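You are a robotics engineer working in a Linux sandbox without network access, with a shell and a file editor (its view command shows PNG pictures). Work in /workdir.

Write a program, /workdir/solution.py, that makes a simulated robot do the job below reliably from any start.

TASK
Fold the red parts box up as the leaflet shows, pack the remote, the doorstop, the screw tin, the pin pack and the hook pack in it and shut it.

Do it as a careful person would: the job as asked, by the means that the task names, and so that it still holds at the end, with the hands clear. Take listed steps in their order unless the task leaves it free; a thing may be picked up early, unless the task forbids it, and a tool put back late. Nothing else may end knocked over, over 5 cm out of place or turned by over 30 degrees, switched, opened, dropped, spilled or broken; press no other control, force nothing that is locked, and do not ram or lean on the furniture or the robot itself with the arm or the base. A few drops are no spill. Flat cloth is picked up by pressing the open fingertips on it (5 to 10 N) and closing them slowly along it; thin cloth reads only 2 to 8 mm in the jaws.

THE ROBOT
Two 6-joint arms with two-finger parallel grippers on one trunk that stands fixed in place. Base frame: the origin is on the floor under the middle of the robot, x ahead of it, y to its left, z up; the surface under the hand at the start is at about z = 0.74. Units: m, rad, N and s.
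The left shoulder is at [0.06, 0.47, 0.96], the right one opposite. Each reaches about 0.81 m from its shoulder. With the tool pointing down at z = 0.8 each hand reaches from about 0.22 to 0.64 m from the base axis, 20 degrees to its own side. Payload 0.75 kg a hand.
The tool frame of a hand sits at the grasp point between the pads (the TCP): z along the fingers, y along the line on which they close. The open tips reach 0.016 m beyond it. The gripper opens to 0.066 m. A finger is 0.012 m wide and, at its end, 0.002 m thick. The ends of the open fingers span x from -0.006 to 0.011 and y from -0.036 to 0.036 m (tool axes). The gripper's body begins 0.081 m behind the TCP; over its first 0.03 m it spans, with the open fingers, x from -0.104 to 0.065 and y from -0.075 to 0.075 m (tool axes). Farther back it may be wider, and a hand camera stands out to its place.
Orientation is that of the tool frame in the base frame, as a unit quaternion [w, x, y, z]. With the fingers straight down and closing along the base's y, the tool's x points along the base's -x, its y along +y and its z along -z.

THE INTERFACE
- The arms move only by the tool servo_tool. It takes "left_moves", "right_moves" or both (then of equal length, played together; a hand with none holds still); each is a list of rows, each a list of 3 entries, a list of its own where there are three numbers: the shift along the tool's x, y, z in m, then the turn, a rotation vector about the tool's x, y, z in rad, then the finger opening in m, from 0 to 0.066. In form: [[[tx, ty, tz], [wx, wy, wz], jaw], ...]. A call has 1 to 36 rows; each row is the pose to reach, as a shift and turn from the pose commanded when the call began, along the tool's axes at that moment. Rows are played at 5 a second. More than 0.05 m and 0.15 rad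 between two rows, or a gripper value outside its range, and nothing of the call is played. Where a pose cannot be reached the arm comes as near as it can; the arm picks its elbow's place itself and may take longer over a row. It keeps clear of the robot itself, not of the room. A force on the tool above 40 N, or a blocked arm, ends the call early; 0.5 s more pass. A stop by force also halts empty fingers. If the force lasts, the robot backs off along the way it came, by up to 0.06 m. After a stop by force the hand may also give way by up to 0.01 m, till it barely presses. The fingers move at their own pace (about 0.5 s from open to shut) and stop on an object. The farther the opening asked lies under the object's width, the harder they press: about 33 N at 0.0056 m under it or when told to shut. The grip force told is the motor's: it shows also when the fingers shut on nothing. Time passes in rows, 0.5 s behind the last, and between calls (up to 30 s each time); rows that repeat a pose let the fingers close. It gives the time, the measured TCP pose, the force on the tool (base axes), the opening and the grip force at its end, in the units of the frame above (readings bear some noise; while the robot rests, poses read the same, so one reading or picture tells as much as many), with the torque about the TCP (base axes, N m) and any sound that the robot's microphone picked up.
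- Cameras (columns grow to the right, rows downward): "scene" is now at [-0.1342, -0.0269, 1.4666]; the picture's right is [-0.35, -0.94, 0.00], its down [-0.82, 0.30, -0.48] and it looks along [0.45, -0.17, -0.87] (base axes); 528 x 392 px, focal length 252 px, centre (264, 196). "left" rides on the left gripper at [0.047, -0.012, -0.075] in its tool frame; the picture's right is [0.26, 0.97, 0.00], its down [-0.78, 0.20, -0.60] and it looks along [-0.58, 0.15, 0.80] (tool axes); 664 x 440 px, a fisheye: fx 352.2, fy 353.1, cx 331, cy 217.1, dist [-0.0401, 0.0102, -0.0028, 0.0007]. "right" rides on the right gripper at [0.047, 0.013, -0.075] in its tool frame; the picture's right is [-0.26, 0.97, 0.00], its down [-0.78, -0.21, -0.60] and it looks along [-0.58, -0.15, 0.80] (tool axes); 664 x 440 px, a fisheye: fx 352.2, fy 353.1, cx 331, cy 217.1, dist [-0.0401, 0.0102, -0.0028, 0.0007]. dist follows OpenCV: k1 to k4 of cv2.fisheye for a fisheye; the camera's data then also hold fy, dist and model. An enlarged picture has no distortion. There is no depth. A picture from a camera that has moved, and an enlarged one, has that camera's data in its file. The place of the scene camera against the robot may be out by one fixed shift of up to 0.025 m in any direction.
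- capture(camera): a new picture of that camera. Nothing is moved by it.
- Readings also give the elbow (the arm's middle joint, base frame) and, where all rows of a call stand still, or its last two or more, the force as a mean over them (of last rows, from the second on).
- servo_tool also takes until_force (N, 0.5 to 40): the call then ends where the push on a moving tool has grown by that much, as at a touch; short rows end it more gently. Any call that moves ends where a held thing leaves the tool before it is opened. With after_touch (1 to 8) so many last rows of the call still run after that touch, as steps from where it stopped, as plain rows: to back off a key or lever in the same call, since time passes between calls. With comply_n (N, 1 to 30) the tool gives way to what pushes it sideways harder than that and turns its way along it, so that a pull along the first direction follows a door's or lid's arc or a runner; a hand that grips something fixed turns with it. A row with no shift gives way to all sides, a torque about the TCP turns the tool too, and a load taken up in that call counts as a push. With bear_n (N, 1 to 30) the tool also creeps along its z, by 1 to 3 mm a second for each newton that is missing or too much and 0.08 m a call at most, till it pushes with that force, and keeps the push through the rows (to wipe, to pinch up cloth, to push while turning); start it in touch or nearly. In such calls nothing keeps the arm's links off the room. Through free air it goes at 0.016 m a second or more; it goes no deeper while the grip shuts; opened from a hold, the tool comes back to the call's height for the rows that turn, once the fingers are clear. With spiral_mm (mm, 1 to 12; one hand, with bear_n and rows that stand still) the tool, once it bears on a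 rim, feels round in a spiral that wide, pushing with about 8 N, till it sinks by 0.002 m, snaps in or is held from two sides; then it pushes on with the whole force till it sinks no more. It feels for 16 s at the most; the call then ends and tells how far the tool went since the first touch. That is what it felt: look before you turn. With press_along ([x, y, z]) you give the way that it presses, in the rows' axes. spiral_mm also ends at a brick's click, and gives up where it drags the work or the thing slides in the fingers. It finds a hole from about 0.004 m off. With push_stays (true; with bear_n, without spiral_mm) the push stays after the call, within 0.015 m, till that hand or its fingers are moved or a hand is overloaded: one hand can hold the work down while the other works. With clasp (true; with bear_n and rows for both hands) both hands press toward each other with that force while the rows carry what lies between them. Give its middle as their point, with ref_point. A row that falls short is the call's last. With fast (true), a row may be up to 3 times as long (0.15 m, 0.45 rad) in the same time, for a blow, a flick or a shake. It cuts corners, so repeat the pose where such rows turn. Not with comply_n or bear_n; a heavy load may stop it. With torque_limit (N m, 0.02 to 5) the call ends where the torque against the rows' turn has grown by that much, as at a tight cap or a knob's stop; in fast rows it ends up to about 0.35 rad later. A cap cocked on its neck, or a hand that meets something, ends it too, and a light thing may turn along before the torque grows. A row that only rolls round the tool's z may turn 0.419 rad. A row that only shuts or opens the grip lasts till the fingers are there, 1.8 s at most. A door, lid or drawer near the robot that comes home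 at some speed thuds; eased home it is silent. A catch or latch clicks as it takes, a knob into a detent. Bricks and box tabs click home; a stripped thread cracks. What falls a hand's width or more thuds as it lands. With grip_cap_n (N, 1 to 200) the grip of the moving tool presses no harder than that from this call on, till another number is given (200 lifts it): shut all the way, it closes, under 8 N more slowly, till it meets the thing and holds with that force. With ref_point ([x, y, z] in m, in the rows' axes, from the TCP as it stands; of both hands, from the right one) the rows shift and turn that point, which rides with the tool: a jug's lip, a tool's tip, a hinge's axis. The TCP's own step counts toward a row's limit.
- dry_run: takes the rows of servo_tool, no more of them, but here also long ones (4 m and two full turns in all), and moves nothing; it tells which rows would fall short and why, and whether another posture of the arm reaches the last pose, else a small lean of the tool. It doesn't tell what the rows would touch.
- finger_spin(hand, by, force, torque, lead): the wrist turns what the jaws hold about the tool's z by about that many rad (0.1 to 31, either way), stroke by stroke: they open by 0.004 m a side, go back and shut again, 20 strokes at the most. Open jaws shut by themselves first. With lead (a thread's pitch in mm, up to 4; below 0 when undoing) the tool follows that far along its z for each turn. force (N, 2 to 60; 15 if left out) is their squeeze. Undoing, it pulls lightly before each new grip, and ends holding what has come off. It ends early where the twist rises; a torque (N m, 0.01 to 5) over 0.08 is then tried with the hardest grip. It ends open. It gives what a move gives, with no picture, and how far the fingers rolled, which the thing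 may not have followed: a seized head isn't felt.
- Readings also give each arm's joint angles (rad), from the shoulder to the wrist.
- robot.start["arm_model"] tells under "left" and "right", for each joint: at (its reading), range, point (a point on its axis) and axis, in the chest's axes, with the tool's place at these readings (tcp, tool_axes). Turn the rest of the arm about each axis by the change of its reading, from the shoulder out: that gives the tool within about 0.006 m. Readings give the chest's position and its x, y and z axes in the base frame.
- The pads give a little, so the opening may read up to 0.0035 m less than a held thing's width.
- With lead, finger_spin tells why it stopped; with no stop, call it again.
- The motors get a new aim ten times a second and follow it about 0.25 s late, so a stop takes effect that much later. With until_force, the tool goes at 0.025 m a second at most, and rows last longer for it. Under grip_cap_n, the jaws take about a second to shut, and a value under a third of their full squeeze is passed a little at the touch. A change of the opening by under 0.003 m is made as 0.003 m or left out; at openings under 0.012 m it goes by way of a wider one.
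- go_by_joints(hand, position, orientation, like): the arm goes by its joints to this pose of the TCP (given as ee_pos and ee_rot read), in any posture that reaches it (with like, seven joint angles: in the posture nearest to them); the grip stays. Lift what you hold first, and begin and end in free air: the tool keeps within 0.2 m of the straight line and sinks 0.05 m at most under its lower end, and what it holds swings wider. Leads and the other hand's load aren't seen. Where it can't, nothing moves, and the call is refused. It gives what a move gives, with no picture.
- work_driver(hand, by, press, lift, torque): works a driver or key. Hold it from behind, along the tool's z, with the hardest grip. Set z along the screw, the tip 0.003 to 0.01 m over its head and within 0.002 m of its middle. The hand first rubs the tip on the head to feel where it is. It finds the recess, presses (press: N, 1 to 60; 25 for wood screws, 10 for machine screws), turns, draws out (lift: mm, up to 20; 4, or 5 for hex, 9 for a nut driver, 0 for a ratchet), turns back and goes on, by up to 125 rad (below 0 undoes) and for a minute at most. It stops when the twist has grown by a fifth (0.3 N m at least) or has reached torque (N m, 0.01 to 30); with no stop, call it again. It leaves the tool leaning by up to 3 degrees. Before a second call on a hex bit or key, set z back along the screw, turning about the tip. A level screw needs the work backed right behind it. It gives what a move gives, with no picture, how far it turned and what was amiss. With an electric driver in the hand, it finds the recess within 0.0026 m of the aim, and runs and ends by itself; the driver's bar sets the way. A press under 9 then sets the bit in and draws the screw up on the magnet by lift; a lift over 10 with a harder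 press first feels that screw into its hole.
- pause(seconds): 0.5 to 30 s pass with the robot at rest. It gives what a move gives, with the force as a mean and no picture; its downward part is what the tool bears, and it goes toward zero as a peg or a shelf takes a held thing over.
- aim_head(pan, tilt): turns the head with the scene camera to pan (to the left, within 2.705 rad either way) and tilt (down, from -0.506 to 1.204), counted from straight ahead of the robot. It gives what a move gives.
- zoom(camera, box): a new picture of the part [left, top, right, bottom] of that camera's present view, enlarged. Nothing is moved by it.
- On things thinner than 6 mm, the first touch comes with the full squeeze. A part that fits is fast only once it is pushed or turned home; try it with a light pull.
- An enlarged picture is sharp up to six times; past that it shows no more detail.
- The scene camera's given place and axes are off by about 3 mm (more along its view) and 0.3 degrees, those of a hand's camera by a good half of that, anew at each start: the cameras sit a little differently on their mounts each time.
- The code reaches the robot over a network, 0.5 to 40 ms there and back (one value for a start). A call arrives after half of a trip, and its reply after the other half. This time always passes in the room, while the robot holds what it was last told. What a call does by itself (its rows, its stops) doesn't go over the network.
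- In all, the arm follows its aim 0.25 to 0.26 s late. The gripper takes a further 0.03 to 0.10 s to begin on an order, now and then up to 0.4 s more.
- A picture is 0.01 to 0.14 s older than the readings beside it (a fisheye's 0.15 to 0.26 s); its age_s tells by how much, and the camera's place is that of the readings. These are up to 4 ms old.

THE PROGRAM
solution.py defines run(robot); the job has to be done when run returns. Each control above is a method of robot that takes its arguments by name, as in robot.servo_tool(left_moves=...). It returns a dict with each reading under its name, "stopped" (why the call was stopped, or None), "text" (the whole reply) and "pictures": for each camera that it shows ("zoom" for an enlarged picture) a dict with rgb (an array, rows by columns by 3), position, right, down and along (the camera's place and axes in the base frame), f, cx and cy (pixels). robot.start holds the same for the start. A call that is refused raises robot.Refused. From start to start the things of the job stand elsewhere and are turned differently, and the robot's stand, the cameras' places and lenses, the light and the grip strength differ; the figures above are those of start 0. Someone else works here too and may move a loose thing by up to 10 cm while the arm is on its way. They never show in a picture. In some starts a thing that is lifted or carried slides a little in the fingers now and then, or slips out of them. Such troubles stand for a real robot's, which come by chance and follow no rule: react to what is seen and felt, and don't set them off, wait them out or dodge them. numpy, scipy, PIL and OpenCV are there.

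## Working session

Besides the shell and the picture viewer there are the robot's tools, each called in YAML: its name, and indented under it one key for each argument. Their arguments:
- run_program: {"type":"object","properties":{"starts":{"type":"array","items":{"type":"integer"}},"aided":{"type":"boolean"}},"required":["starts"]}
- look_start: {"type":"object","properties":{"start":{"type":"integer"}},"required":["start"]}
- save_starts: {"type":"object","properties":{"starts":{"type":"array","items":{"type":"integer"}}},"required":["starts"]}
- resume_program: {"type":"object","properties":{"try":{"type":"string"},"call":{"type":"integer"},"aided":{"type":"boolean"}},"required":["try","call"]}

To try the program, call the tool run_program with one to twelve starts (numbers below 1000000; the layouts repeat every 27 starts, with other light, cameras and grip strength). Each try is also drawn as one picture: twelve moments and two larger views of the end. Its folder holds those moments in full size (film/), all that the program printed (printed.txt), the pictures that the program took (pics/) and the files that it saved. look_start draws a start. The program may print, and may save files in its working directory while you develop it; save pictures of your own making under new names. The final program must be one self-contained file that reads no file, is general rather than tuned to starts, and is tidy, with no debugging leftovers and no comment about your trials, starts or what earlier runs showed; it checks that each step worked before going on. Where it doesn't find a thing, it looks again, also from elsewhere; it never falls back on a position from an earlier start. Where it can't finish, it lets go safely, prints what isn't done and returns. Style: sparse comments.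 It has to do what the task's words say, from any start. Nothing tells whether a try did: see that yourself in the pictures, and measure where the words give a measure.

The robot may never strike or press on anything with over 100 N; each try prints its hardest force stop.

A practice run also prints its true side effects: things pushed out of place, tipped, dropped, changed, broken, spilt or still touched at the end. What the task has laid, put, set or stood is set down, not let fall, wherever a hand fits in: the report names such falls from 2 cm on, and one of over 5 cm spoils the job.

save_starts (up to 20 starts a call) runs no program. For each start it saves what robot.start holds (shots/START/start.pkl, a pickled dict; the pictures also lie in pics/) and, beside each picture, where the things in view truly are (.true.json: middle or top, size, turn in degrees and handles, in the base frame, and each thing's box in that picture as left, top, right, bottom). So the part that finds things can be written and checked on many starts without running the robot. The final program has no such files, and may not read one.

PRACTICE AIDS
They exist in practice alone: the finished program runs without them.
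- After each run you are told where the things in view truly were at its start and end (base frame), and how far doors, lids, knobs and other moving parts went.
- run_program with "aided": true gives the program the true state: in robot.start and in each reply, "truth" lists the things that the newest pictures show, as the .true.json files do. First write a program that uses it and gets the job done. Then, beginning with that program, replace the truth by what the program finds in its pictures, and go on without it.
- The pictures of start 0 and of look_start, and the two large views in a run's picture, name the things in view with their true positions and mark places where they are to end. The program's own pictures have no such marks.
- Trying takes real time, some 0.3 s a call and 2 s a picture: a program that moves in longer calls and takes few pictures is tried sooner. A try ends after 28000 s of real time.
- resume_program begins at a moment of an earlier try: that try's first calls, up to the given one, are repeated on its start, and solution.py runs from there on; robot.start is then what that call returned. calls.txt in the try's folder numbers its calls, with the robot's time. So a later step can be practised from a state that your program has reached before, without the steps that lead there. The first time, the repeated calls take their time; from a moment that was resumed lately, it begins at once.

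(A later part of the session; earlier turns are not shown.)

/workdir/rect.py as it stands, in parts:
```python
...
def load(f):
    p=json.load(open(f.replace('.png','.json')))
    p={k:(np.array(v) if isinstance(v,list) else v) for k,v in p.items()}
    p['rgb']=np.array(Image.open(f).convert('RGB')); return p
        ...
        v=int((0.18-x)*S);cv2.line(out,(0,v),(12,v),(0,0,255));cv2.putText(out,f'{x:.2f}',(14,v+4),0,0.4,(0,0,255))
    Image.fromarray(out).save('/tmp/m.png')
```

```bash
mkdir -p /workdir/src; cd /workdir; cat > src/10_geom.py <<'EOF'
import cv2
import numpy as np
from scipy import ndimage
from scipy.optimize import least_squares
from scipy.spatial.transform import Rotation

TABLE = 0.74
OPEN = 0.066
TIP = 0.016
EX, EY, EZ = np.eye(3)
inv = np.linalg.inv
norm = np.linalg.norm


class Failed(Exception):
    pass


def skew(a):
    return np.array([[0, -a[2], a[1]], [a[2], 0, -a[0]], [-a[1], a[0], 0]])


def rotvec(v):
    a = norm(v)
    if a < 1e-12:
        return np.eye(3)
    k = skew(np.asarray(v) / a)
    return np.eye(3) + np.sin(a) * k + (1 - np.cos(a)) * k @ k


def logrot(R):
    return Rotation.from_matrix(R).as_rotvec()


def turn(axis, degrees):
    return rotvec(np.asarray(axis, float) * np.radians(degrees))


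def pose(p=(0, 0, 0), R=np.eye(3)):
    M = np.eye(4)
    M[:3, :3] = R
    M[:3, 3] = p
    return M


def about(point, axis, degrees):
    R = turn(axis, degrees)
    return pose(point - R @ point, R)


def apply(M, X):
    return np.asarray(X) @ M[:3, :3].T + M[:3, 3]


def unit(v):
    return np.asarray(v, float) / norm(v)


def axes(z, y):
    z = unit(z)
    y = unit(y - z * np.dot(y, z))
    return np.c_[np.cross(y, z), y, z]


def flat_pose(x, y, yaw):
    return pose([x, y, TABLE], rotvec([0, 0, yaw]))


def yaw_of(M):
    return np.arctan2(M[1, 0], M[0, 0])


def cosd(a):
    return np.cos(np.radians(a))


def sind(a):
    return np.sin(np.radians(a))


def wrap(a, period=2 * np.pi):
    return (a + period / 2) % period - period / 2


DOWN = axes(-EZ, EY)


class View:
    """A picture with its camera."""

    def __init__(self, pic):
        self.rgb = pic['rgb']
        U, _, V = np.linalg.svd(np.c_[pic['right'], pic['down'], pic['along']])
        self.M = pose(pic['position'], U @ V)
        self.f = np.array([pic['f'], pic.get('fy', pic['f'])])
        self.c = np.array([pic['cx'], pic['cy']])
        self.k = pic['dist'] if pic.get('model') == 'fisheye' else None
        f = self.rgb.astype(np.float32)
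        self.lum = f.mean(2)
        self.red = cv2.GaussianBlur(f[..., 0] - (f[..., 1] + f[..., 2]) / 2, (0, 0), 0.7)

    def bend(self, t):
        k, t2 = self.k, t * t
        return t * (1 + t2 * (k[0] + t2 * (k[1] + t2 * (k[2] + t2 * k[3]))))

    def project(self, X, M=None):
        M = self.M if M is None else M
        d = (X - M[:3, 3]) @ M[:3, :3]
        if self.k is None:
            s = 1 / np.maximum(d[..., 2], 1e-3)
        else:
            r = np.maximum(np.hypot(d[..., 0], d[..., 1]), 1e-9)
            s = self.bend(np.minimum(np.arctan2(r, d[..., 2]), 1.6)) / r
        return d[..., :2] * s[..., None] * self.f + self.c

    def rays(self, uv):
        m = (np.asarray(uv, float) - self.c) / self.f
        r = np.maximum(norm(m, axis=-1, keepdims=True), 1e-9)
        t = np.arctan(r) if self.k is None else r
        for _ in range(0 if self.k is None else 6):
            t = t + r - self.bend(t)
        return np.concatenate([m / r * np.sin(t), np.cos(t)], -1) @ self.M[:3, :3].T

    def on_plane(self, uv, z):
        d = self.rays(uv)
        return self.M[:3, 3] + d * (z - self.M[2, 3]) / d[..., 2:]

    def holds(self, uv, margin=0):
        h, w = self.lum.shape
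        return (uv[..., 0] > margin) & (uv[..., 0] < w - margin) & (uv[..., 1] > margin) & (uv[..., 1] < h - margin)

    def warp(self, X):
        uv = self.project(X).astype(np.float32)
        return cv2.remap(self.rgb, uv[..., 0] - 0.5, uv[..., 1] - 0.5, cv2.INTER_LINEAR), self.holds(uv, 1)


def sample(image, uv):
    return ndimage.map_coordinates(image, [uv[..., 1] - 0.5, uv[..., 0] - 0.5], order=1, mode='nearest')
EOF
cat > src/20_arm.py <<'EOF'


JOINTS = [0, 1, 3, 4, 5, 6]
# Joint offsets, tool shift and turn, base shift and turn, sag under gravity.
ERROR_SPREAD = np.array([.02, .015, .015, .04, .04, .03] + [.003] * 3 + [.015] * 3 + [.01] * 3 + [.006] * 3
                        + [.03, .03, .12, .12])


class Arm:
    """Kinematics of one arm, with the errors of its readings and the lag of its soft joints."""

    def __init__(self, name, start):
        m = start['arm_model'][name]
        chest = np.array(start['chest position'])
        self.name = name
        self.at = np.array(m['at'])[JOINTS]
        self.points = np.array(m['point'])[JOINTS] + chest
        self.axes = np.array([unit(m['axis'][j]) for j in JOINTS])
        self.limits = np.array(m['range'])[JOINTS]
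        self.cross = [(skew(a), skew(a) @ skew(a)) for a in self.axes]
        U, _, V = np.linalg.svd(np.array(m['tool_axes']).T)
        self.home = pose(np.array(m['tcp']) + chest, U @ V)
        self.error = np.zeros(len(ERROR_SPREAD))
        self.lag = np.array([[0, .0022], [.045, .012], [.026, .008], [.03, .003], [.035, .003], [0, .003]])
        self.lag_notes = []
        self.slide = np.zeros(6)
        self.trim = np.zeros(6)
        self.read(start)
        self.jaw = min(max(self.width, 0), OPEN)
        self.restart()

    def read(self, reply):
        self.q = np.array(reply[self.name + '_joint angles'])[JOINTS]
        w, x, y, z = reply[self.name + '_ee_rot']
        self.reading = pose(reply[self.name + '_ee_pos'], Rotation.from_quat([x, y, z, w]).as_matrix())
        M, J, _, _ = self.chain(self.q)
        off = np.r_[self.reading[:3, 3] - M[:3, 3], 0.1 * logrot(self.reading[:3, :3] @ M[:3, :3].T)]
        J[3:] *= 0.1
        self.q = self.q + np.linalg.solve(J.T @ J + 0.03 * np.eye(6), J.T @ off)
        self.width = reply[self.name + '_grip_width']
        self.squeeze = reply[self.name + '_finger_force']
        self.force = np.array(reply[self.name + '_ft_force'])

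    def restart(self):
        self.command = self.reading.copy()
        self.q_goal = self.q.copy()
        self.goal = self.where()

    def chain(self, q):
        R, p = np.eye(3), np.zeros(3)
        A, P = np.empty((6, 3)), np.empty((6, 3))
        for j, d in enumerate(q - self.at):
            A[j], P[j] = R @ self.axes[j], R @ self.points[j] + p
            R = R @ (np.eye(3) + np.sin(d) * self.cross[j][0] + (1 - np.cos(d)) * self.cross[j][1])
            p = P[j] - R @ self.points[j]
        M = pose(p, R) @ self.home
        return M, np.r_[np.cross(A, M[:3, 3] - P).T, A.T], A, P

    def levers(self, q):
        M, _, A, P = self.chain(q)
        d = M[:3, 3] - 0.12 * M[:3, 2] - P
        d[1] = 0.7 * d[1] + 0.6 * (P[2] - P[1])
        return (A[:, 1] * d[:, 0] - A[:, 0] * d[:, 1]) * [0, 1, 1, 1, 1, 0]

    def true_pose(self, q, error=None, levers=None):
        e = self.error if error is None else error
        levers = self.levers(q) if levers is None else levers
        M = self.chain(q + e[:6] + np.r_[0, e[18:], 0] * levers)[0] @ pose(e[6:9], rotvec(e[9:12]))
        R = rotvec(e[15:18])
        return pose(e[12:15] + self.points[1] - R @ self.points[1], R) @ M

    def where(self):
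        return self.true_pose(self.q)

    def solve(self, M, q):
        """Joint readings at which the tool truly is at M, and by how much that falls short."""
        for _ in range(40):
            F = self.true_pose(q)
            off = np.r_[M[:3, 3] - F[:3, 3], 0.3 * logrot(M[:3, :3] @ F[:3, :3].T)]
            miss = norm(off)
            if miss < 5e-5:
                break
            J = self.chain(q + self.error[:6])[1]
            J[3:] *= 0.3
            step = np.linalg.solve(J.T @ J + (1e-6 + 0.02 * miss ** 2) * np.eye(6), J.T @ off)
            q = np.clip(q + step * min(1, 0.4 / abs(step).max()), self.limits[:, 0], self.limits[:, 1])
        return q, miss

    def aim(self, q, slide):
        return self.chain(q - self.lag[:, 0] * self.levers(q) + self.lag[:, 1] * slide + self.trim)[0]

    def note_lag(self):
        """Refit gravity sag and friction from where a free move came to rest."""
        X = np.c_[self.levers(self.q_goal), -self.slide]
        self.lag_notes.append((X, self.q - self.q_goal - self.trim + (X * self.lag).sum(1), self.lag.copy()))
        X, y, lags = map(np.array, zip(*self.lag_notes))
        weight = 0.004 / np.array([0.015, 0.003])
        for j in range(6):
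            A = np.r_[X[:, j], np.diag(weight)]
            self.lag[j] = np.linalg.lstsq(A, np.r_[y[:, j], weight * lags[0, j]], rcond=None)[0]


def between(A, B, step, twist):
    d = logrot(A[:3, :3].T @ B[:3, :3])
    n = max(1, int(np.ceil(max(norm(B[:3, 3] - A[:3, 3]) / step, norm(d) / twist) - 1e-6)))
    return [pose(A[:3, 3] + (B[:3, 3] - A[:3, 3]) * k / n, A[:3, :3] @ rotvec(d * k / n)) for k in range(1, n + 1)]


class Rig:
    """The robot, moved in true poses."""

    def __init__(self, robot):
        self.robot = robot
        self.left, self.right = self.arms = [Arm(name, robot.start) for name in ('left', 'right')]
        self.clock = robot.start['clock']
        self.scene_shift = np.eye(4)
        self.sounds = []

    def read(self, reply):
        self.reply = reply
        self.clock = reply['clock']
        for arm in self.arms:
            arm.read(reply)
        return reply

    def travel(self, arm, M, q):
        """Free move by the joints to M, in the posture nearest to q."""
        q, miss = arm.solve(M, q)
        if miss > 0.002:
            raise Failed('a pose is out of reach')
        arm.slide, arm.trim = np.clip((q - arm.q) / 0.02, -1, 1), np.zeros(6)
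        aim = arm.aim(q, arm.slide)
        x, y, z, w = Rotation.from_matrix(aim[:3, :3]).as_quat()
        self.read(self.robot.go_by_joints(hand=arm.name, position=aim[:3, 3].tolist(), orientation=[w, x, y, z],
                                          like=np.insert(q, 2, 0).tolist()))
        arm.command, arm.goal, arm.q_goal = aim, M, q

    def plan(self, arm, way, step, twist):
        rows, A, jaw, q, slide = [], arm.goal, arm.jaw, arm.q_goal, arm.slide
        for item in way:
            B, to_jaw = item if isinstance(item, tuple) else (item, jaw)
            line = between(A, B, step, twist)
            for k, M in enumerate(line):
                q_next, miss = arm.solve(M, q)
                if miss > 0.004:
                    raise Failed('a pose is out of reach')
                slide = np.clip(slide * 0.985 + (q_next - q) / 0.003, -1, 1)
                q = q_next
                rows.append((arm.aim(q, slide), jaw + (to_jaw - jaw) * (k + 1) / len(line), M, q, slide))
            A, jaw = B, to_jaw
        return rows

    def move(self, arm, way, step=0.015, twist=0.08, **options):
        """Lead the tool through the poses, or (pose, opening) pairs; returns why it stopped early."""
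        rows = self.plan(arm, way, step, twist)
        for first in range(0, len(rows), 36):
            part, back = rows[first:first + 36], inv(arm.command)
            moves = [[(back @ r[0])[:3, 3].tolist(), logrot((back @ r[0])[:3, :3]).tolist(), float(r[1])] for r in part]
            reply = self.read(self.robot.servo_tool(**{arm.name + '_moves': moves}, **options))
            arm.command, arm.jaw, arm.goal, arm.q_goal, arm.slide = part[-1]
            if reply['stopped']:
                arm.restart()
                return reply['stopped']

    def settle(self, arm, within=0.001, tries=3):
        """In free air: trim the aim until the tool rests at its goal."""
        for _ in range(tries):
            if norm(apply(arm.where(), EZ * TIP) - apply(arm.goal, EZ * TIP)) < within:
                return
            off = arm.q_goal - arm.q
            arm.trim = np.clip(arm.trim + 0.8 * off, -0.02, 0.02)
            arm.slide = np.clip(arm.slide + off / 0.003, -1, 1)
            self.move(arm, [arm.goal])

    def hand_view(self, arm):
        view = View(self.robot.capture(camera=arm.name)['pictures'][arm.name])
        view.arm, view.q = arm, arm.q.copy()
        view.mount = inv(arm.chain(arm.q)[0]) @ view.M
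        view.M = arm.where() @ view.mount
        return view

    def aim_head(self, X):
        d = X - self.robot.start['pictures']['scene']['position']
        self.read(self.robot.aim_head(pan=float(np.arctan2(d[1], d[0])), tilt=float(np.arctan2(-d[2], norm(d[:2])))))
        return self.scene_view()

    def scene_view(self):
        self.wide = View(self.robot.capture(camera='scene')['pictures']['scene'])
        self.wide.M = self.scene_shift @ self.wide.M
        self.wide.given = inv(self.scene_shift) @ self.wide.M
        return self.wide

    def zoom(self, X, margin=4):
        """Enlarged scene picture that holds the points X."""
        uv = self.wide.project(np.asarray(X), self.scene_shift @ self.wide.given)
        h, w = self.wide.lum.shape
        half = min(max(np.max(np.ptp(uv, axis=0) / [w, h]) / 2 + margin / w, 1 / 12), 0.5) * np.array([w, h])
        middle = np.clip((uv.min(0) + uv.max(0)) / 2, half, [w, h] - half)
        self.last = self.robot.zoom(camera='scene', box=[int(round(v)) for v in (*(middle - half), *(middle + half))])
        view = View(self.last['pictures']['zoom'])
        view.arm, view.given = None, view.M
        view.M = self.scene_shift @ view.M
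        return view
EOF
cat > src/30_blank.py <<'EOF'


# The blank's frame: origin under the middle of its floor, y toward the front wall, z up.
CARD = 0.003
SIDE, FRONT, WALL = 0.1015, 0.0915, 0.0532
EAR_HINGE, EAR_END, RIM, INNER, INNER_END = 0.0882, 0.1485, 0.1446, 0.1515, 0.2027
WING, WING_END, FLAP, FLAP_END = 0.0963, 0.1421, 0.318, 0.3633
HALF_OUTLINE = [(0.038, INNER_END), (0.039, 0.2057), (0.072, 0.2057), (0.073, INNER_END), (0.096, INNER_END),
                (0.099, 0.147), (0.1025, RIM), (0.105, 0.1483), (0.1425, 0.1483), (0.1527, 0.129), (0.1527, 0.089),
                (0.1547, 0.089), (0.1547, -0.089), (0.1527, -0.089), (0.1527, -0.129), (0.1427, -0.1486),
                (0.105, -0.1486), (0.0975, -RIM), (0.0965, -0.151), (0.1052, -0.1544), (0.1153, -0.1604),
                (0.1253, -0.1713), (0.1341, -0.185), (WING_END, -0.201), (WING_END, -0.2944), (0.0975, -0.312),
                (0.0975, -0.319), (0.0924, -0.319), (0.0804, -FLAP_END)]
OUTLINE = np.array(HALF_OUTLINE + [(-x, y) for x, y in HALF_OUTLINE[::-1]])


def edge_points(corners, step=0.004):
    """Points along a clockwise polygon, with their outward normals."""
    points, normals = [], []
    for a, b in zip(corners, np.roll(corners, -1, 0)):
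        length = norm(b - a)
        if length > 0.012:
            d = (b - a) / length
            for t in np.linspace(0.003, length - 0.003, int(length / step)):
                points.append([*(a + d * t), CARD])
                normals.append([-d[1], d[0], 0])
    return np.array(points), np.array(normals)


EDGE, EDGE_OUT = edge_points(OUTLINE)


def find_edges(view, M, X, out, reach):
    """Where the card's edge shows near the points X, for a camera at M: indices, pixels, normals."""
    uv = view.project(X, M)
    along = view.project(X + 1e-3 * np.cross(out, EZ), M) - uv
    n = np.c_[along[:, 1], -along[:, 0]] / (norm(along, axis=1)[:, None] + 1e-9)
    n *= np.sign(((view.project(X + 1e-3 * out, M) - uv) * n).sum(1))[:, None]
    s = np.arange(-reach - 1, reach + 1.1, 0.5)
    red = sample(view.red, uv[:, None] + s[None, :, None] * n[:, None])
    drop = red[:, :-4] - red[:, 4:]
    k, i = drop[:, 1:-1].argmax(1) + 1, np.arange(len(uv))
    a, b, c = drop[i, k - 1], drop[i, k], drop[i, k + 1]
    found = uv + (s[k + 2] + np.clip(0.25 * (a - c) / np.minimum(a - 2 * b + c, -1e-6), -0.5, 0.5))[:, None] * n
    inside = sample(view.red, found - 4 * n)
    good = ((b > 0.3 * inside) & (inside > 30) & view.holds(found, 8) & ((X - M[:3, 3]) @ M[:3, 2] > 0.02)
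            & (sample(view.lum, found + 6 * n) > 0.6 * sample(view.lum, found - 4 * n)))
    return i[good], found[good], n[good]


def fit_camera(view, B):
    """The camera's pose in the frame of the flat blank, which is near B, and the fit's information."""
    M = inv(B) @ view.M
    for reach in (40, 28, 18, 10, 6, 4):
        i, found, n = find_edges(view, M, EDGE, EDGE_OUT, reach)
        if len(i) < 50:
            return None

        def off(x):
            uv = view.project(EDGE[i], M @ pose(x[:3], rotvec(x[3:])))
            return np.r_[((uv - found) * n).sum(1), x[:3] * reach * 20, x[3:] * reach * 2]
        fit = least_squares(off, np.zeros(6), loss='cauchy', f_scale=max(reach / 8, 0.5), x_scale=0.01, max_nfev=12)
        M = M @ pose(fit.x[:3], rotvec(fit.x[3:]))
    close = abs(fit.fun[:-6]) < 1
    if close.mean() < 0.7 or close.sum() < 50:
        return None
    J = fit.jac[:-6][close]
    return M, J.T @ J


def is_red(rgb):
    r, g, b = np.moveaxis(rgb.astype(np.float32), -1, 0)
    return (r > 1.55 * g + 4) & (r > 1.5 * b + 4) & (g - b < 0.2 * (r - b) + 4)


def table_grid(cell, z=TABLE, x=(0.05, 0.9), y=(-0.85, 0.6)):
    xs, ys = np.meshgrid(np.arange(*x, cell), np.arange(*y, cell), indexing='ij')
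    return np.stack([xs, ys, np.full(xs.shape, z)], -1)


def search_blank(view):
    """Best match of the flat blank's outline with the red on the table, and the share of it that is red."""
    cell, half = 0.005, 80
    grid = table_grid(cell)
    rgb, seen = view.warp(grid)
    red = is_red(rgb) & seen
    hidden = ~seen | (rgb.max(-1) < 0.5 * np.median(rgb[red][:, 0]) if red.any() else False)
    score = np.where(red, 1, np.where(hidden, 0, -1)).astype(np.float32)
    best = (-1,)
    for yaw in np.radians(np.arange(0, 360, 2)):
        shape = np.zeros((2 * half + 1,) * 2, np.uint8)
        corners = OUTLINE @ rotvec([0, 0, yaw])[:2, :2].T / cell + half
        cv2.fillPoly(shape, [np.round(corners[:, ::-1] * 8).astype(np.int32)], 1, shift=3)
        match = cv2.filter2D(score, -1, shape.astype(np.float32), borderType=cv2.BORDER_CONSTANT) / shape.sum()
        i, j = np.unravel_index(match.argmax(), match.shape)
        best = max(best, (match[i, j], *grid[i, j, :2], wrap(yaw)))
    return flat_pose(*best[1:]), best[0]


def twist_between(A, B):
    D = inv(A) @ B
    return np.r_[D[:3, 3], logrot(D[:3, :3])]


def calibrate(rig, sightings, B):
    """Fit the arms' errors and the blank's pose to the camera poses seen from the flat blank."""
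    n = len(ERROR_SPREAD)
    floor = np.diag([0.0005] * 3 + [0.002] * 3) ** 2
    notes = [(rig.arms.index(v.arm), v, v.arm.levers(v.q), M, np.linalg.cholesky(inv(inv(H + np.eye(6)) + floor)).T)
             for v, M, H in sightings]

    def off(x):
        blank = flat_pose(*x[-3:])
        parts = [W @ twist_between(blank @ M, v.arm.true_pose(v.q, x[k * n:k * n + n], levers) @ v.mount)
                 for k, v, levers, M, W in notes]
        return np.concatenate(parts + [x[:2 * n] / np.tile(ERROR_SPREAD, 2)])
    first = np.r_[rig.left.error, rig.right.error, B[:2, 3], yaw_of(B)]
    fit = least_squares(off, first, loss='soft_l1', f_scale=2, x_scale=0.01, max_nfev=8)
    for k, arm in enumerate(rig.arms):
        arm.error = fit.x[k * n:k * n + n]
        arm.goal = arm.true_pose(arm.q_goal)
    return flat_pose(*fit.x[-3:]), fit.fun[:-2 * n].reshape(-1, 6)
EOF
cat > dev/dbg.py <<'EOF'


import pickle, json, os
np.set_printoptions(precision=4, suppress=True, linewidth=200)
def show(rig,arm,tag='',B=None):
    M=arm.where();G=arm.goal;p=apply(M,EZ*TIP);g=apply(G,EZ*TIP)
    if B is not None: p=apply(inv(B),p);g=apply(inv(B),g)
    s=[k+': '+str(v) for k,v in rig.reply.items() if 'sound' in k or 'heard' in k]
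    print(f"{tag:8s} t={rig.clock:.0f} {arm.name[0]} tip",np.round(p*1000,1),'off',np.round((p-g)*1000,1),'rot',np.round(np.degrees(logrot(M[:3,:3]@G[:3,:3].T)),1),'F',arm.force,'w',arm.width,arm.squeeze,*s)
def truth(r,B=None):
    o=[]
    for t in r.get('truth',[]):
        if t['name']=='red parts box': o.append(f"box {t['centre']} yaw {t['yaw']} tilt {t['tilt']}")
        elif 'now' in t and 'red parts' in t['name']: o.append(f"{t['name'][14:]}={t['now']:.0f}")
    print('   TRUTH','; '.join(o))
class Counting:
    def __init__(s,robot,n=0): s._r=robot;s.n=n;s.start=robot.start;s.Refused=robot.Refused
    def __getattr__(s,k):
        if k.startswith('_'): raise AttributeError(k)
        f=getattr(s._r,k)
        def g(**kw):
            s.n+=1;r=f(**kw)
            if r.get('stopped'): print('STOP',s.n,k,r['stopped'])
            for l in r.get('text','').split('\n'):
                if 'sound' in l or 'heard' in l or 'click' in l or 'thud' in l: print('SOUND',s.n,l)
            return r
        return g
EOF
cat > dev/e3.py <<'EOF'
def run(robot):
    print(os.getcwd(),os.path.exists('/workdir/src'))
    robot=Counting(robot);rig=Rig(robot);L,R=rig.arms
    rig.travel(L,pose([0.22,0.42,1.08],DOWN),L.q)
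    rig.travel(R,pose([0.3,-0.62,1.08],DOWN),R.q)
    v=rig.aim_head(np.array([0.42,-0.15,TABLE]))
    import time;t=time.time()
    B,sc=search_blank(v);print(B[:2,3],np.degrees(yaw_of(B)),sc,time.time()-t)
    z=rig.zoom(apply(B,EDGE),10);truth(rig.last)
    S=[]
    for x,y,h,spin,tx,ty in [(-.08,-.08,.24,0,0,0),(-.02,-.16,.18,80,0,15),(0,0.0,.17,170,0,0),(0,-.03,.18,100,-25,0),(-.03,-.25,.16,30,10,25),(-.06,0,.16,10,25,10),(0,.02,.16,-80,20,0),(0,-.1,.15,-60,0,-25),(-.05,-.1,.18,0,-25,0)]:
        M=pose(apply(B,[x,y,h]),turn(EX,tx)@turn(EY,ty)@turn(EZ,spin)@DOWN)
        q0=R.q.copy();q0[3]=0;q0[5]=q0[0]-np.radians(spin)
        try: rig.travel(R,M,q0)
        except Failed as e: print(e);continue
        show(rig,R,'travel');R.note_lag()
        rig.move(R,[R.goal]);view=rig.hand_view(R);t=time.time()
        f=fit_camera(view,B);print(f is not None,round(time.time()-t,2),R.q)
        if f: S.append((view,*f))
    t=time.time();B,res=calibrate(rig,S,B);print(B[:2,3],np.degrees(yaw_of(B)),np.round(res,1),np.round(R.error*1000),R.lag,time.time()-t)
    rng=np.random.default_rng(0);c=apply(B,[0,-.05,.1])
    for k in range(12):
        rig.move(R,[pose(c+rng.normal(size=3)*.015,rotvec(rng.normal(size=3)*.15)@DOWN)],step=.006,twist=.04);show(rig,R,'move');print((R.q-R.q_goal)*1000,R.slide)
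        if k%3==2: rig.settle(R);show(rig,R,'settled');R.trim*=0
    for jaw in (OPEN,0):
      for Rm in (axes(EY,EX),axes(EY,unit([.7,0,-.7])),axes(EY,unit([.7,0,.7]))):
        M=pose([0.2,0.02,1.15],Rm)
        q,miss=R.solve(M,np.array([.95,.05,2.07,2.2,.8,0]));print(q,miss)
        try: rig.travel(R,M,q)
        except Exception as e: print(e);continue
        rig.move(R,[(R.goal,jaw)]*4)
        z=rig.zoom(apply(R.where(),[[0,0,.02],[0,.07,-.1],[0,-.07,-.1]]),4)
        pickle.dump((R.where(),z.M,z.f,z.c,z.rgb,jaw),open(f'g{robot.n}.pkl','wb'))
EOF
cat src/*.py dev/dbg.py dev/e3.py > solution.py
```

```text
(no output)
```

run_program:
  starts: [4]
  aided: true

```text
start 4: the program ran to its end; ended at 84 s after 70 calls; force stops 0; side effects: none; picture: runs/006_start4/film.png
truly, at the start (base frame, m): red parts box middle [0.404, -0.175, 0.741], turned 174.0 degrees; remote middle [0.368, 0.081, 0.749], turned 91.0 degrees; red parts box inside top [0.404, -0.177, 0.743], turned 174.0 degrees; doorstop middle [0.33, 0.168, 0.751], turned -145.0 degrees; screw tin middle [0.478, 0.163, 0.75], turned -118.0 degrees; pin pack middle [0.584, 0.048, 0.75], turned 72.0 degrees; hook pack middle [0.697, 0.181, 0.75], turned 92.0 degrees; red parts box right side middle [0.277, -0.162, 0.741], turned to 0.0 degrees (shut 90.0, open 0.0); red parts box right front ear middle [0.289, -0.045, 0.741], turned to -0.0 degrees (shut 90.0, open 0.0); red parts box front wall middle [0.416, -0.057, 0.741], turned to -0.0 degrees (shut 90.0, open 0.0); red parts box right back ear middle [0.265, -0.279, 0.741], turned to 0.0 degrees (shut 90.0, open 0.0); red parts box back wall middle [0.393, -0.293, 0.741], turned to -0.0 degrees (shut 90.0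, open 0.0); red parts box wall top middle [0.419, -0.027, 0.741], turned to -0.0 degrees (shut 90.0, open 0.0); red parts box inner wall middle [0.422, 0.002, 0.741], turned to -0.0 degrees (shut 90.0, open 0.0); red parts box left side middle [0.532, -0.188, 0.741], turned to 0.0 degrees (shut 90.0, open 0.0); red parts box left front ear middle [0.544, -0.071, 0.741], turned to -0.0 degrees (shut 90.0, open 0.0)
truly, at the end (base frame, m): red parts box middle [0.404, -0.175, 0.741], turned 174.0 degrees; remote middle [0.368, 0.081, 0.749], turned 91.0 degrees; red parts box inside top [0.404, -0.177, 0.743], turned 174.0 degrees; doorstop middle [0.33, 0.168, 0.751], turned -145.0 degrees; screw tin middle [0.478, 0.163, 0.75], turned -118.0 degrees; pin pack middle [0.584, 0.048, 0.75], turned 72.0 degrees; hook pack middle [0.697, 0.181, 0.75], turned 92.0 degrees; tension knob middle [0.33, 0.43, 0.752], turned 90.0 degrees; top hub middle [0.33, 0.34, 0.756], turned 90.0 degrees; worn brake middle [0.33, 0.525, 0.756], turned 90.0 degrees; new brake middle [0.44, 0.34, 0.756], turned 90.0 degrees; film dispenser stand middle [0.455, 0.475, 0.817], turned -90.0 degrees; red parts box right front ear middle [0.289, -0.045, 0.741], turned to -0.0 degrees (shut 90.0, open 0.0); narrow film roll middle [0.54, 0.34, 0.79], turned 90.0 degrees
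truly, parts that move: red parts box right side turns from 90 (shut) to 0 (open) degrees: 0 at the start, 0 to 0 on the way, 0 at the end; red parts box right front ear turns from 90 (shut) to 0 (open) degrees: -0 at the start, -0 to -0 on the way, -0 at the end; red parts box front wall turns from 90 (shut) to 0 (open) degrees: -0 at the start, -0 to -0 on the way, -0 at the end; red parts box right back ear turns from 90 (shut) to 0 (open) degrees: 0 at the start, 0 to 0 on the way, 0 at the end; red parts box back wall turns from 90 (shut) to 0 (open) degrees: -0 at the start, -0 to -0 on the way, -0 at the end; red parts box wall top turns from 90 (shut) to 0 (open) degrees: -0 at the start, -0 to -0 on the way, -0 at the end; red parts box inner wall turns from 90 (shut) to 0 (open) degrees: -0 at the start, -0 to -0 on the way, -0 at the end; red parts box left side turns from 90 (shut) to 0 (open) degrees: 0 at the start, 0 to 0 on the way, 0 at the end

[-1.3878 -3.0628  1.4869  4.1833 -0.1574 -3.1606] [-1.     -0.4562 -1.      1.     -1.     -1.    ]
move     t=42 r tip [ 415.4 -228.9  813.8] off [ 0.5 -0.6  0.7] rot [-0.  -0.2 -0.2] F [-8.  -7.3  0.6] w 0.0661 0.0
[-0.9035 -2.2693  1.2678 -2.4295 -0.7769  4.2473] [ 1.  1. -1. -1.  1.  1.]
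move     t=44 r tip [ 383.5 -228.8  820.9] off [-1.   0.6 -0.8] rot [ 0.  -0.1  0.1] F [ 9.8  6.7 -3.7] w 0.0661 0.1
[ 3.0858 -0.0658  3.5011 -0.4415 -4.5471  0.4653] [-1. -1.  1.  1. -1. -1.]
settled  t=46 r tip [ 385.3 -231.   820.7] off [ 0.8 -1.6 -1. ] rot [-0.1 -0.3 -0. ] F [ 8.   5.9 -2.4] w 0.0661 0.0
move     t=48 r tip [ 392.7 -226.1  836.1] off [-0.2 -0.4 -0.4] rot [-0.1 -0.   0. ] F [ 7.5  5.7 -3.1] w 0.0661 0.1
[ 0.597   0.1247  0.999  -3.9876 -0.4576  2.4537] [-1. -1.  1.  1. -1. -1.]
move     t=52 r tip [ 416.8 -218.   829.9] off [-0.2 -1.   1.5] rot [-0.  -0.1 -0.1] F [-9.5 -5.4 -0.1] w 0.0661 0.0
[-1.0634 -5.5129  4.0394 -1.0065  0.384   0.865 ] [ 1.  1. -1. -1.  1.  1.]
move     t=54 r tip [ 427.1 -212.   828.2] off [-0.2 -1.3 -1.4] rot [-0.   0.1  0.2] F [10.2  8.1 -2.7] w 0.0661 0.1
[-2.2143  0.1881  4.9753  0.3541 -4.1191 -6.2203] [ 1. -1.  1. -1. -1.  1.]
settled  t=56 r tip [ 426.1 -211.   829. ] off [-1.3 -0.4 -0.6] rot [-0.1  0.2  0.2] F [ 7.8  7.4 -2.3] w 0.0661 0.0
move     t=59 r tip [ 383.8 -220.2  830.3] off [ 0.1 -0.1 -0.5] rot [-0.  -0.1 -0.1] F [ 7.8  6.5 -3.5] w 0.0661 0.0
[ 0.2637  0.787   0.951  -2.2119 -2.1985  4.2686] [ 0.6969 -1.      1.      1.     -1.      1.    ]
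move     t=61 r tip [ 393.2 -245.7  850. ] off [ 0.4  0.6 -0.1] rot [ 0.3 -0.1  0.1] F [-8.2 -5.1 -0.1] w 0.0661 0.0
[-0.6514 -0.6217  1.2005  2.4274 -4.7977 -3.322 ] [-1.      1.     -1.      0.8653  1.     -1.    ]
move     t=63 r tip [ 423.9 -212.7  835.5] off [-0.1  0.2  1.1] rot [-0.  -0.1 -0.1] F [-8.2 -8.2  1.1] w 0.0661 0.1
[ 0.7176 -1.3643 -1.6026 -0.0213  3.2914  2.4164] [ 1.      1.     -1.     -1.      1.      0.9399]
settled  t=65 r tip [ 423.5 -213.   834.3] off [-0.6 -0.1 -0.1] rot [-0.2  0.2  0. ] F [-3.  -3.4  2.3] w 0.0661 0.1
[ 1.1293 -0.0447  1.9931  2.2667  0.562   0.8161] 2.3233619455593844e-07
[ 1.1253 -0.0425  1.9914  2.26    0.5657  1.607 ] 5.72264737194764e-07
[ 1.1327 -0.0452  1.9967  2.277   0.5621  0.0208] 7.345147218298644e-07
[ 1.1293 -0.0447  1.9931  2.2667  0.562   0.8161] 2.3233619455593844e-07
[ 1.1253 -0.0425  1.9914  2.26    0.5657  1.607 ] 5.72264737194764e-07
[ 1.1327 -0.0452  1.9967  2.277   0.5621  0.0208] 7.345147218298644e-07
```

```bash
cd /workdir; d=$(ls -d runs/* | tail -1); cat $d/printed.txt | head -90; ls $d
```

```text
/workdir/runs/006_start4 True
[ 0.41  -0.185] -6.000000000000034 0.9586271744240714 0.5372369289398193
   TRUTH box [0.404, -0.175, 0.741] yaw 174.0 tilt 0; lid flap=0; right lid wing=0; lid=0; left lid wing=0
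travel   t=8 r tip [ 322.2 -256.9  962.7] off [ 0.1 -0.7 -1.3] rot [-0.2  0.2  0.1] F [1.3 1.2 4. ] w 0.0661 0.1
True 0.03 [ 0.6841 -0.0293  1.8821 -0.0004  1.2933  0.6839]
travel   t=11 r tip [ 369.3 -341.8  904.8] off [0.1 0.2 0.2] rot [ 0.1 -0.1 -0.1] F [-9.  -2.  -1.2] w 0.0661 0.1
True 0.03 [ 0.3375  0.194   1.8222  0.0875  1.3721 -1.0869]
travel   t=13 r tip [ 409.9 -183.9  895.6] off [-0.1  1.1  1.6] rot [ 0.2 -0.2  0.3] F [-8.4 -6.6  0.3] w 0.0661 0.0
True 0.03 [ 0.6856  0.3909  1.5312 -0.0021  1.2113 -2.2879]
travel   t=16 r tip [ 407.  -221.5  906.6] off [0.1 0.1 1.1] rot [ 0.2 -0.   0.1] F [-8.2 -8.9 -1.3] w 0.0661 0.1
True 0.03 [ 0.7746  0.5129  1.3625 -0.307   1.5797 -0.9264]
travel   t=18 r tip [ 347.7 -428.2  885.7] off [ 0.4 -0.2 -0. ] rot [-0.1 -0.   0.1] F [ 9.6  0.5 -1.9] w 0.0661 0.1
True 0.03 [ 0.0228  0.2246  1.9102  0.1659  1.4468 -0.5994]
travel   t=20 r tip [ 346.9 -171.8  885.8] off [-0.6  0.3  0.1] rot [-0.3  0.   0.3] F [-5.8 -4.3  1.1] w 0.0661 0.1
True 0.03 [0.573  0.2487 1.8744 0.5483 1.0041 0.0627]
travel   t=23 r tip [ 413.4 -160.2  885.3] off [ 1.3 -0.6  0.3] rot [ 0.  -0.3  0.1] F [-8.2 -6.4 -0.3] w 0.0661 0.1
True 0.03 [0.5899 0.3402 1.6964 0.3596 0.932  1.7909]
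travel   t=25 r tip [ 406.7 -284.6  876.2] off [ 0.4 -0.1  0.7] rot [ 0.1  0.2 -0.4] F [ 8.6  6.6 -2.1] w 0.0661 0.1
True 0.03 [ 0.6275  0.0641  2.1658 -0.4523  0.602   2.016 ]
travel   t=28 r tip [ 349.  -285.2  904.6] off [-0.8  0.8 -0.9] rot [0.3 0.  0.2] F [-5.9 -7.  -0.4] w 0.0661 0.1
True 0.03 [ 0.7603  0.2482  1.7911 -0.3108  1.4173  0.8534]
[ 0.4059 -0.1779] -6.561058388954582 [[ 1.1 -0.5 -0.5 -1.3  0.   3.2]
 [-1.2  0.7 -1.2  1.6 -5.6 -0.7]
 [-0.5 -0.9  2.5  1.4 -1.9  0.1]
 [ 2.3  0.3  3.  -0.4 -5.7 -3.4]
 [-1.2  3.6 -0.8  0.  -5.9  0.1]
 [-2.1 -3.4 -2.7 -0.9 -5.3  2.6]
 [-2.1  1.   0.8  2.7 -2.7  3.3]
 [ 2.6 -0.5 -1.7  7.5 -0.5  4.4]
 [ 2.4  1.1  2.5 -1.4 -1.6  3.8]] [  6.   3.   4.  -6.   6. -11.  -2.   0.   2.   1.   2. -11.   4.  -7.   3.  -2.   1.   6.   1.   1.  -0.  -0.] [[0.     0.0023]
 [0.0439 0.0119]
 [0.0233 0.0088]
 [0.0349 0.0047]
 [0.0376 0.0049]
 [0.     0.0032]] 0.3041036128997803
move     t=33 r tip [ 402.4 -229.3  832.9] off [-0.9 -0.  -0.8] rot [ 0.2  0.2 -0. ] F [1.3 1.4 4.5] w 0.0661 0.0
[-1.2289  0.3627  2.2582  6.2059 -0.9178 -4.4522] [-1.  1.  1.  1. -1. -1.]
move     t=35 r tip [ 421.5 -217.3  814.5] off [ 0.3 -0.9  0.7] rot [ 0.2 -0.1 -0. ] F [-8.3 -7.4  1. ] w 0.0661 0.1
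[-3.17   -4.4853  4.6289  2.1323 -4.2592 -2.7795] [ 1.  1. -1. -1.  1.  1.]
move     t=37 r tip [ 366.5 -233.4  804.9] off [-0.1 -0.8 -0.6] rot [ 0.1  0.4 -0.1] F [ 8.8  7.7 -3.4] w 0.0661 0.0
[-4.2927  1.5545 -0.8738  7.1893  2.0195 -7.3505] [ 1. -1.  1.  1. -1.  1.]
settled  t=37 r tip [ 366.5 -233.4  804.9] off [-0.1 -0.8 -0.6] rot [ 0.1  0.4 -0.1] F [ 8.8  7.7 -3.4] w 0.0661 0.0
move     t=40 r tip [ 407.8 -208.7  823.5] off [-0. -0.  1.] rot [ 0.2 -0.  -0.1] F [-2.6 -0.8 -2.4] w 0.0661 0.0
[-1.3878 -3.0628  1.4869  4.1833 -0.1574 -3.1606] [-1.     -0.4562 -1.      1.     -1.     -1.    ]
move     t=42 r tip [ 415.4 -228.9  813.8] off [ 0.5 -0.6  0.7] rot [-0.  -0.2 -0.2] F [-8.  -7.3  0.6] w 0.0661 0.0
[-0.9035 -2.2693  1.2678 -2.4295 -0.7769  4.2473] [ 1.  1. -1. -1.  1.  1.]
move     t=44 r tip [ 383.5 -228.8  820.9] off [-1.   0.6 -0.8] rot [ 0.  -0.1  0.1] F [ 9.8  6.7 -3.7] w 0.0661 0.1
[ 3.0858 -0.0658  3.5011 -0.4415 -4.5471  0.4653] [-1. -1.  1.  1. -1. -1.]
settled  t=46 r tip [ 385.3 -231.   820.7] off [ 0.8 -1.6 -1. ] rot [-0.1 -0.3 -0. ] F [ 8.   5.9 -2.4] w 0.0661 0.0
move     t=48 r tip [ 392.7 -226.1  836.1] off [-0.2 -0.4 -0.4] rot [-0.1 -0.   0. ] F [ 7.5  5.7 -3.1] w 0.0661 0.1
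[ 0.597   0.1247  0.999  -3.9876 -0.4576  2.4537] [-1. -1.  1.  1. -1. -1.]
move     t=52 r tip [ 416.8 -218.   829.9] off [-0.2 -1.   1.5] rot [-0.  -0.1 -0.1] F [-9.5 -5.4 -0.1] w 0.0661 0.0
[-1.0634 -5.5129  4.0394 -1.0065  0.384   0.865 ] [ 1.  1. -1. -1.  1.  1.]
move     t=54 r tip [ 427.1 -212.   828.2] off [-0.2 -1.3 -1.4] rot [-0.   0.1  0.2] F [10.2  8.1 -2.7] w 0.0661 0.1
[-2.2143  0.1881  4.9753  0.3541 -4.1191 -6.2203] [ 1. -1.  1. -1. -1.  1.]
settled  t=56 r tip [ 426.1 -211.   829. ] off [-1.3 -0.4 -0.6] rot [-0.1  0.2  0.2] F [ 7.8  7.4 -2.3] w 0.0661 0.0
move     t=59 r tip [ 383.8 -220.2  830.3] off [ 0.1 -0.1 -0.5] rot [-0.  -0.1 -0.1] F [ 7.8  6.5 -3.5] w 0.0661 0.0
[ 0.2637  0.787   0.951  -2.2119 -2.1985  4.2686] [ 0.6969 -1.      1.      1.     -1.      1.    ]
move     t=61 r tip [ 393.2 -245.7  850. ] off [ 0.4  0.6 -0.1] rot [ 0.3 -0.1  0.1] F [-8.2 -5.1 -0.1] w 0.0661 0.0
[-0.6514 -0.6217  1.2005  2.4274 -4.7977 -3.322 ] [-1.      1.     -1.      0.8653  1.     -1.    ]
move     t=63 r tip [ 423.9 -212.7  835.5] off [-0.1  0.2  1.1] rot [-0.  -0.1 -0.1] F [-8.2 -8.2  1.1] w 0.0661 0.1
[ 0.7176 -1.3643 -1.6026 -0.0213  3.2914  2.4164] [ 1.      1.     -1.     -1.      1.      0.9399]
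settled  t=65 r tip [ 423.5 -213.   834.3] off [-0.6 -0.1 -0.1] rot [-0.2  0.2  0. ] F [-3.  -3.4  2.3] w 0.0661 0.1
[ 1.1293 -0.0447  1.9931  2.2667  0.562   0.8161] 2.3233619455593844e-07
[ 1.1253 -0.0425  1.9914  2.26    0.5657  1.607 ] 5.72264737194764e-07
[ 1.1327 -0.0452  1.9967  2.277   0.5621  0.0208] 7.345147218298644e-07
[ 1.1293 -0.0447  1.9931  2.2667  0.562   0.8161] 2.3233619455593844e-07
[ 1.1253 -0.0425  1.9914  2.26    0.5657  1.607 ] 5.72264737194764e-07
[ 1.1327 -0.0452  1.9967  2.277   0.5621  0.0208] 7.345147218298644e-07
calls.txt
film
film.png
g55.pkl
g58.pkl
g61.pkl
g64.pkl
g67.pkl
g70.pkl
pics
printed.txt
solution.py
```

```bash
cd /workdir; cat > /tmp/a.py <<'EOF'
exec(open('/workdir/src/10_geom.py').read())
import pickle
from PIL import Image
tiles=[]
for n,plane in ((58,'xz'),(61,'yz'),(67,'xz'),(70,'yz'),(55,'yz')):
    W,M,f,c,rgb,jaw=pickle.load(open(f'runs/006_start4/g{n}.pkl','rb'))
    C=inv(W)@M;d=unit(C[:3,3]);print(n,np.round(d,2))
    k=0 if abs(d[0])<abs(d[1]) else 1
    S=3000;zs=np.arange(0.04,-0.14,-1/S);us=np.arange(-0.09,0.09,1/S)
    Z,U=np.meshgrid(zs,us);P=np.zeros(Z.shape+(3,));P[...,2]=Z;P[...,k]=U
    if k==0: P[...,1]=np.sign(d[1])*jaw/2
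    e=(P-C[:3,3])@C[:3,:3];uv=(e[...,:2]/e[...,2:]*f+c).astype(np.float32)
    im=cv2.remap(rgb,uv[...,0]-.5,uv[...,1]-.5,cv2.INTER_CUBIC);im=(255*(im/255.)**0.6).astype(np.uint8)
    for z in np.arange(0.02,-0.14,-0.02):
        u=int((0.04-z)*S);cv2.line(im,(u,0),(u,540),(0,150,255));cv2.putText(im,f'{z*1000:.0f}',(u,12),0,.4,(255,0,0))
    for x in np.arange(-.08,.09,.02):
        v=int((x+.09)*S);cv2.line(im,(0,v),(540,v),(0,150,255));cv2.putText(im,f'{"xy"[k]}{x*1000:.0f}',(0,v),0,.4,(255,0,0))
    tiles.append(im[:540,:540])
Image.fromarray(np.r_[np.concatenate(tiles[:2],1),np.concatenate(tiles[2:4],1)]).save('/tmp/m.png')
EOF
python3 /tmp/a.py
```

```text
58 [ 0.02 -1.   -0.09]
61 [ 1.    0.01 -0.09]
67 [ 0.02 -1.   -0.09]
70 [ 1.    0.01 -0.09]
55 [ 0.71 -0.69 -0.09]
```

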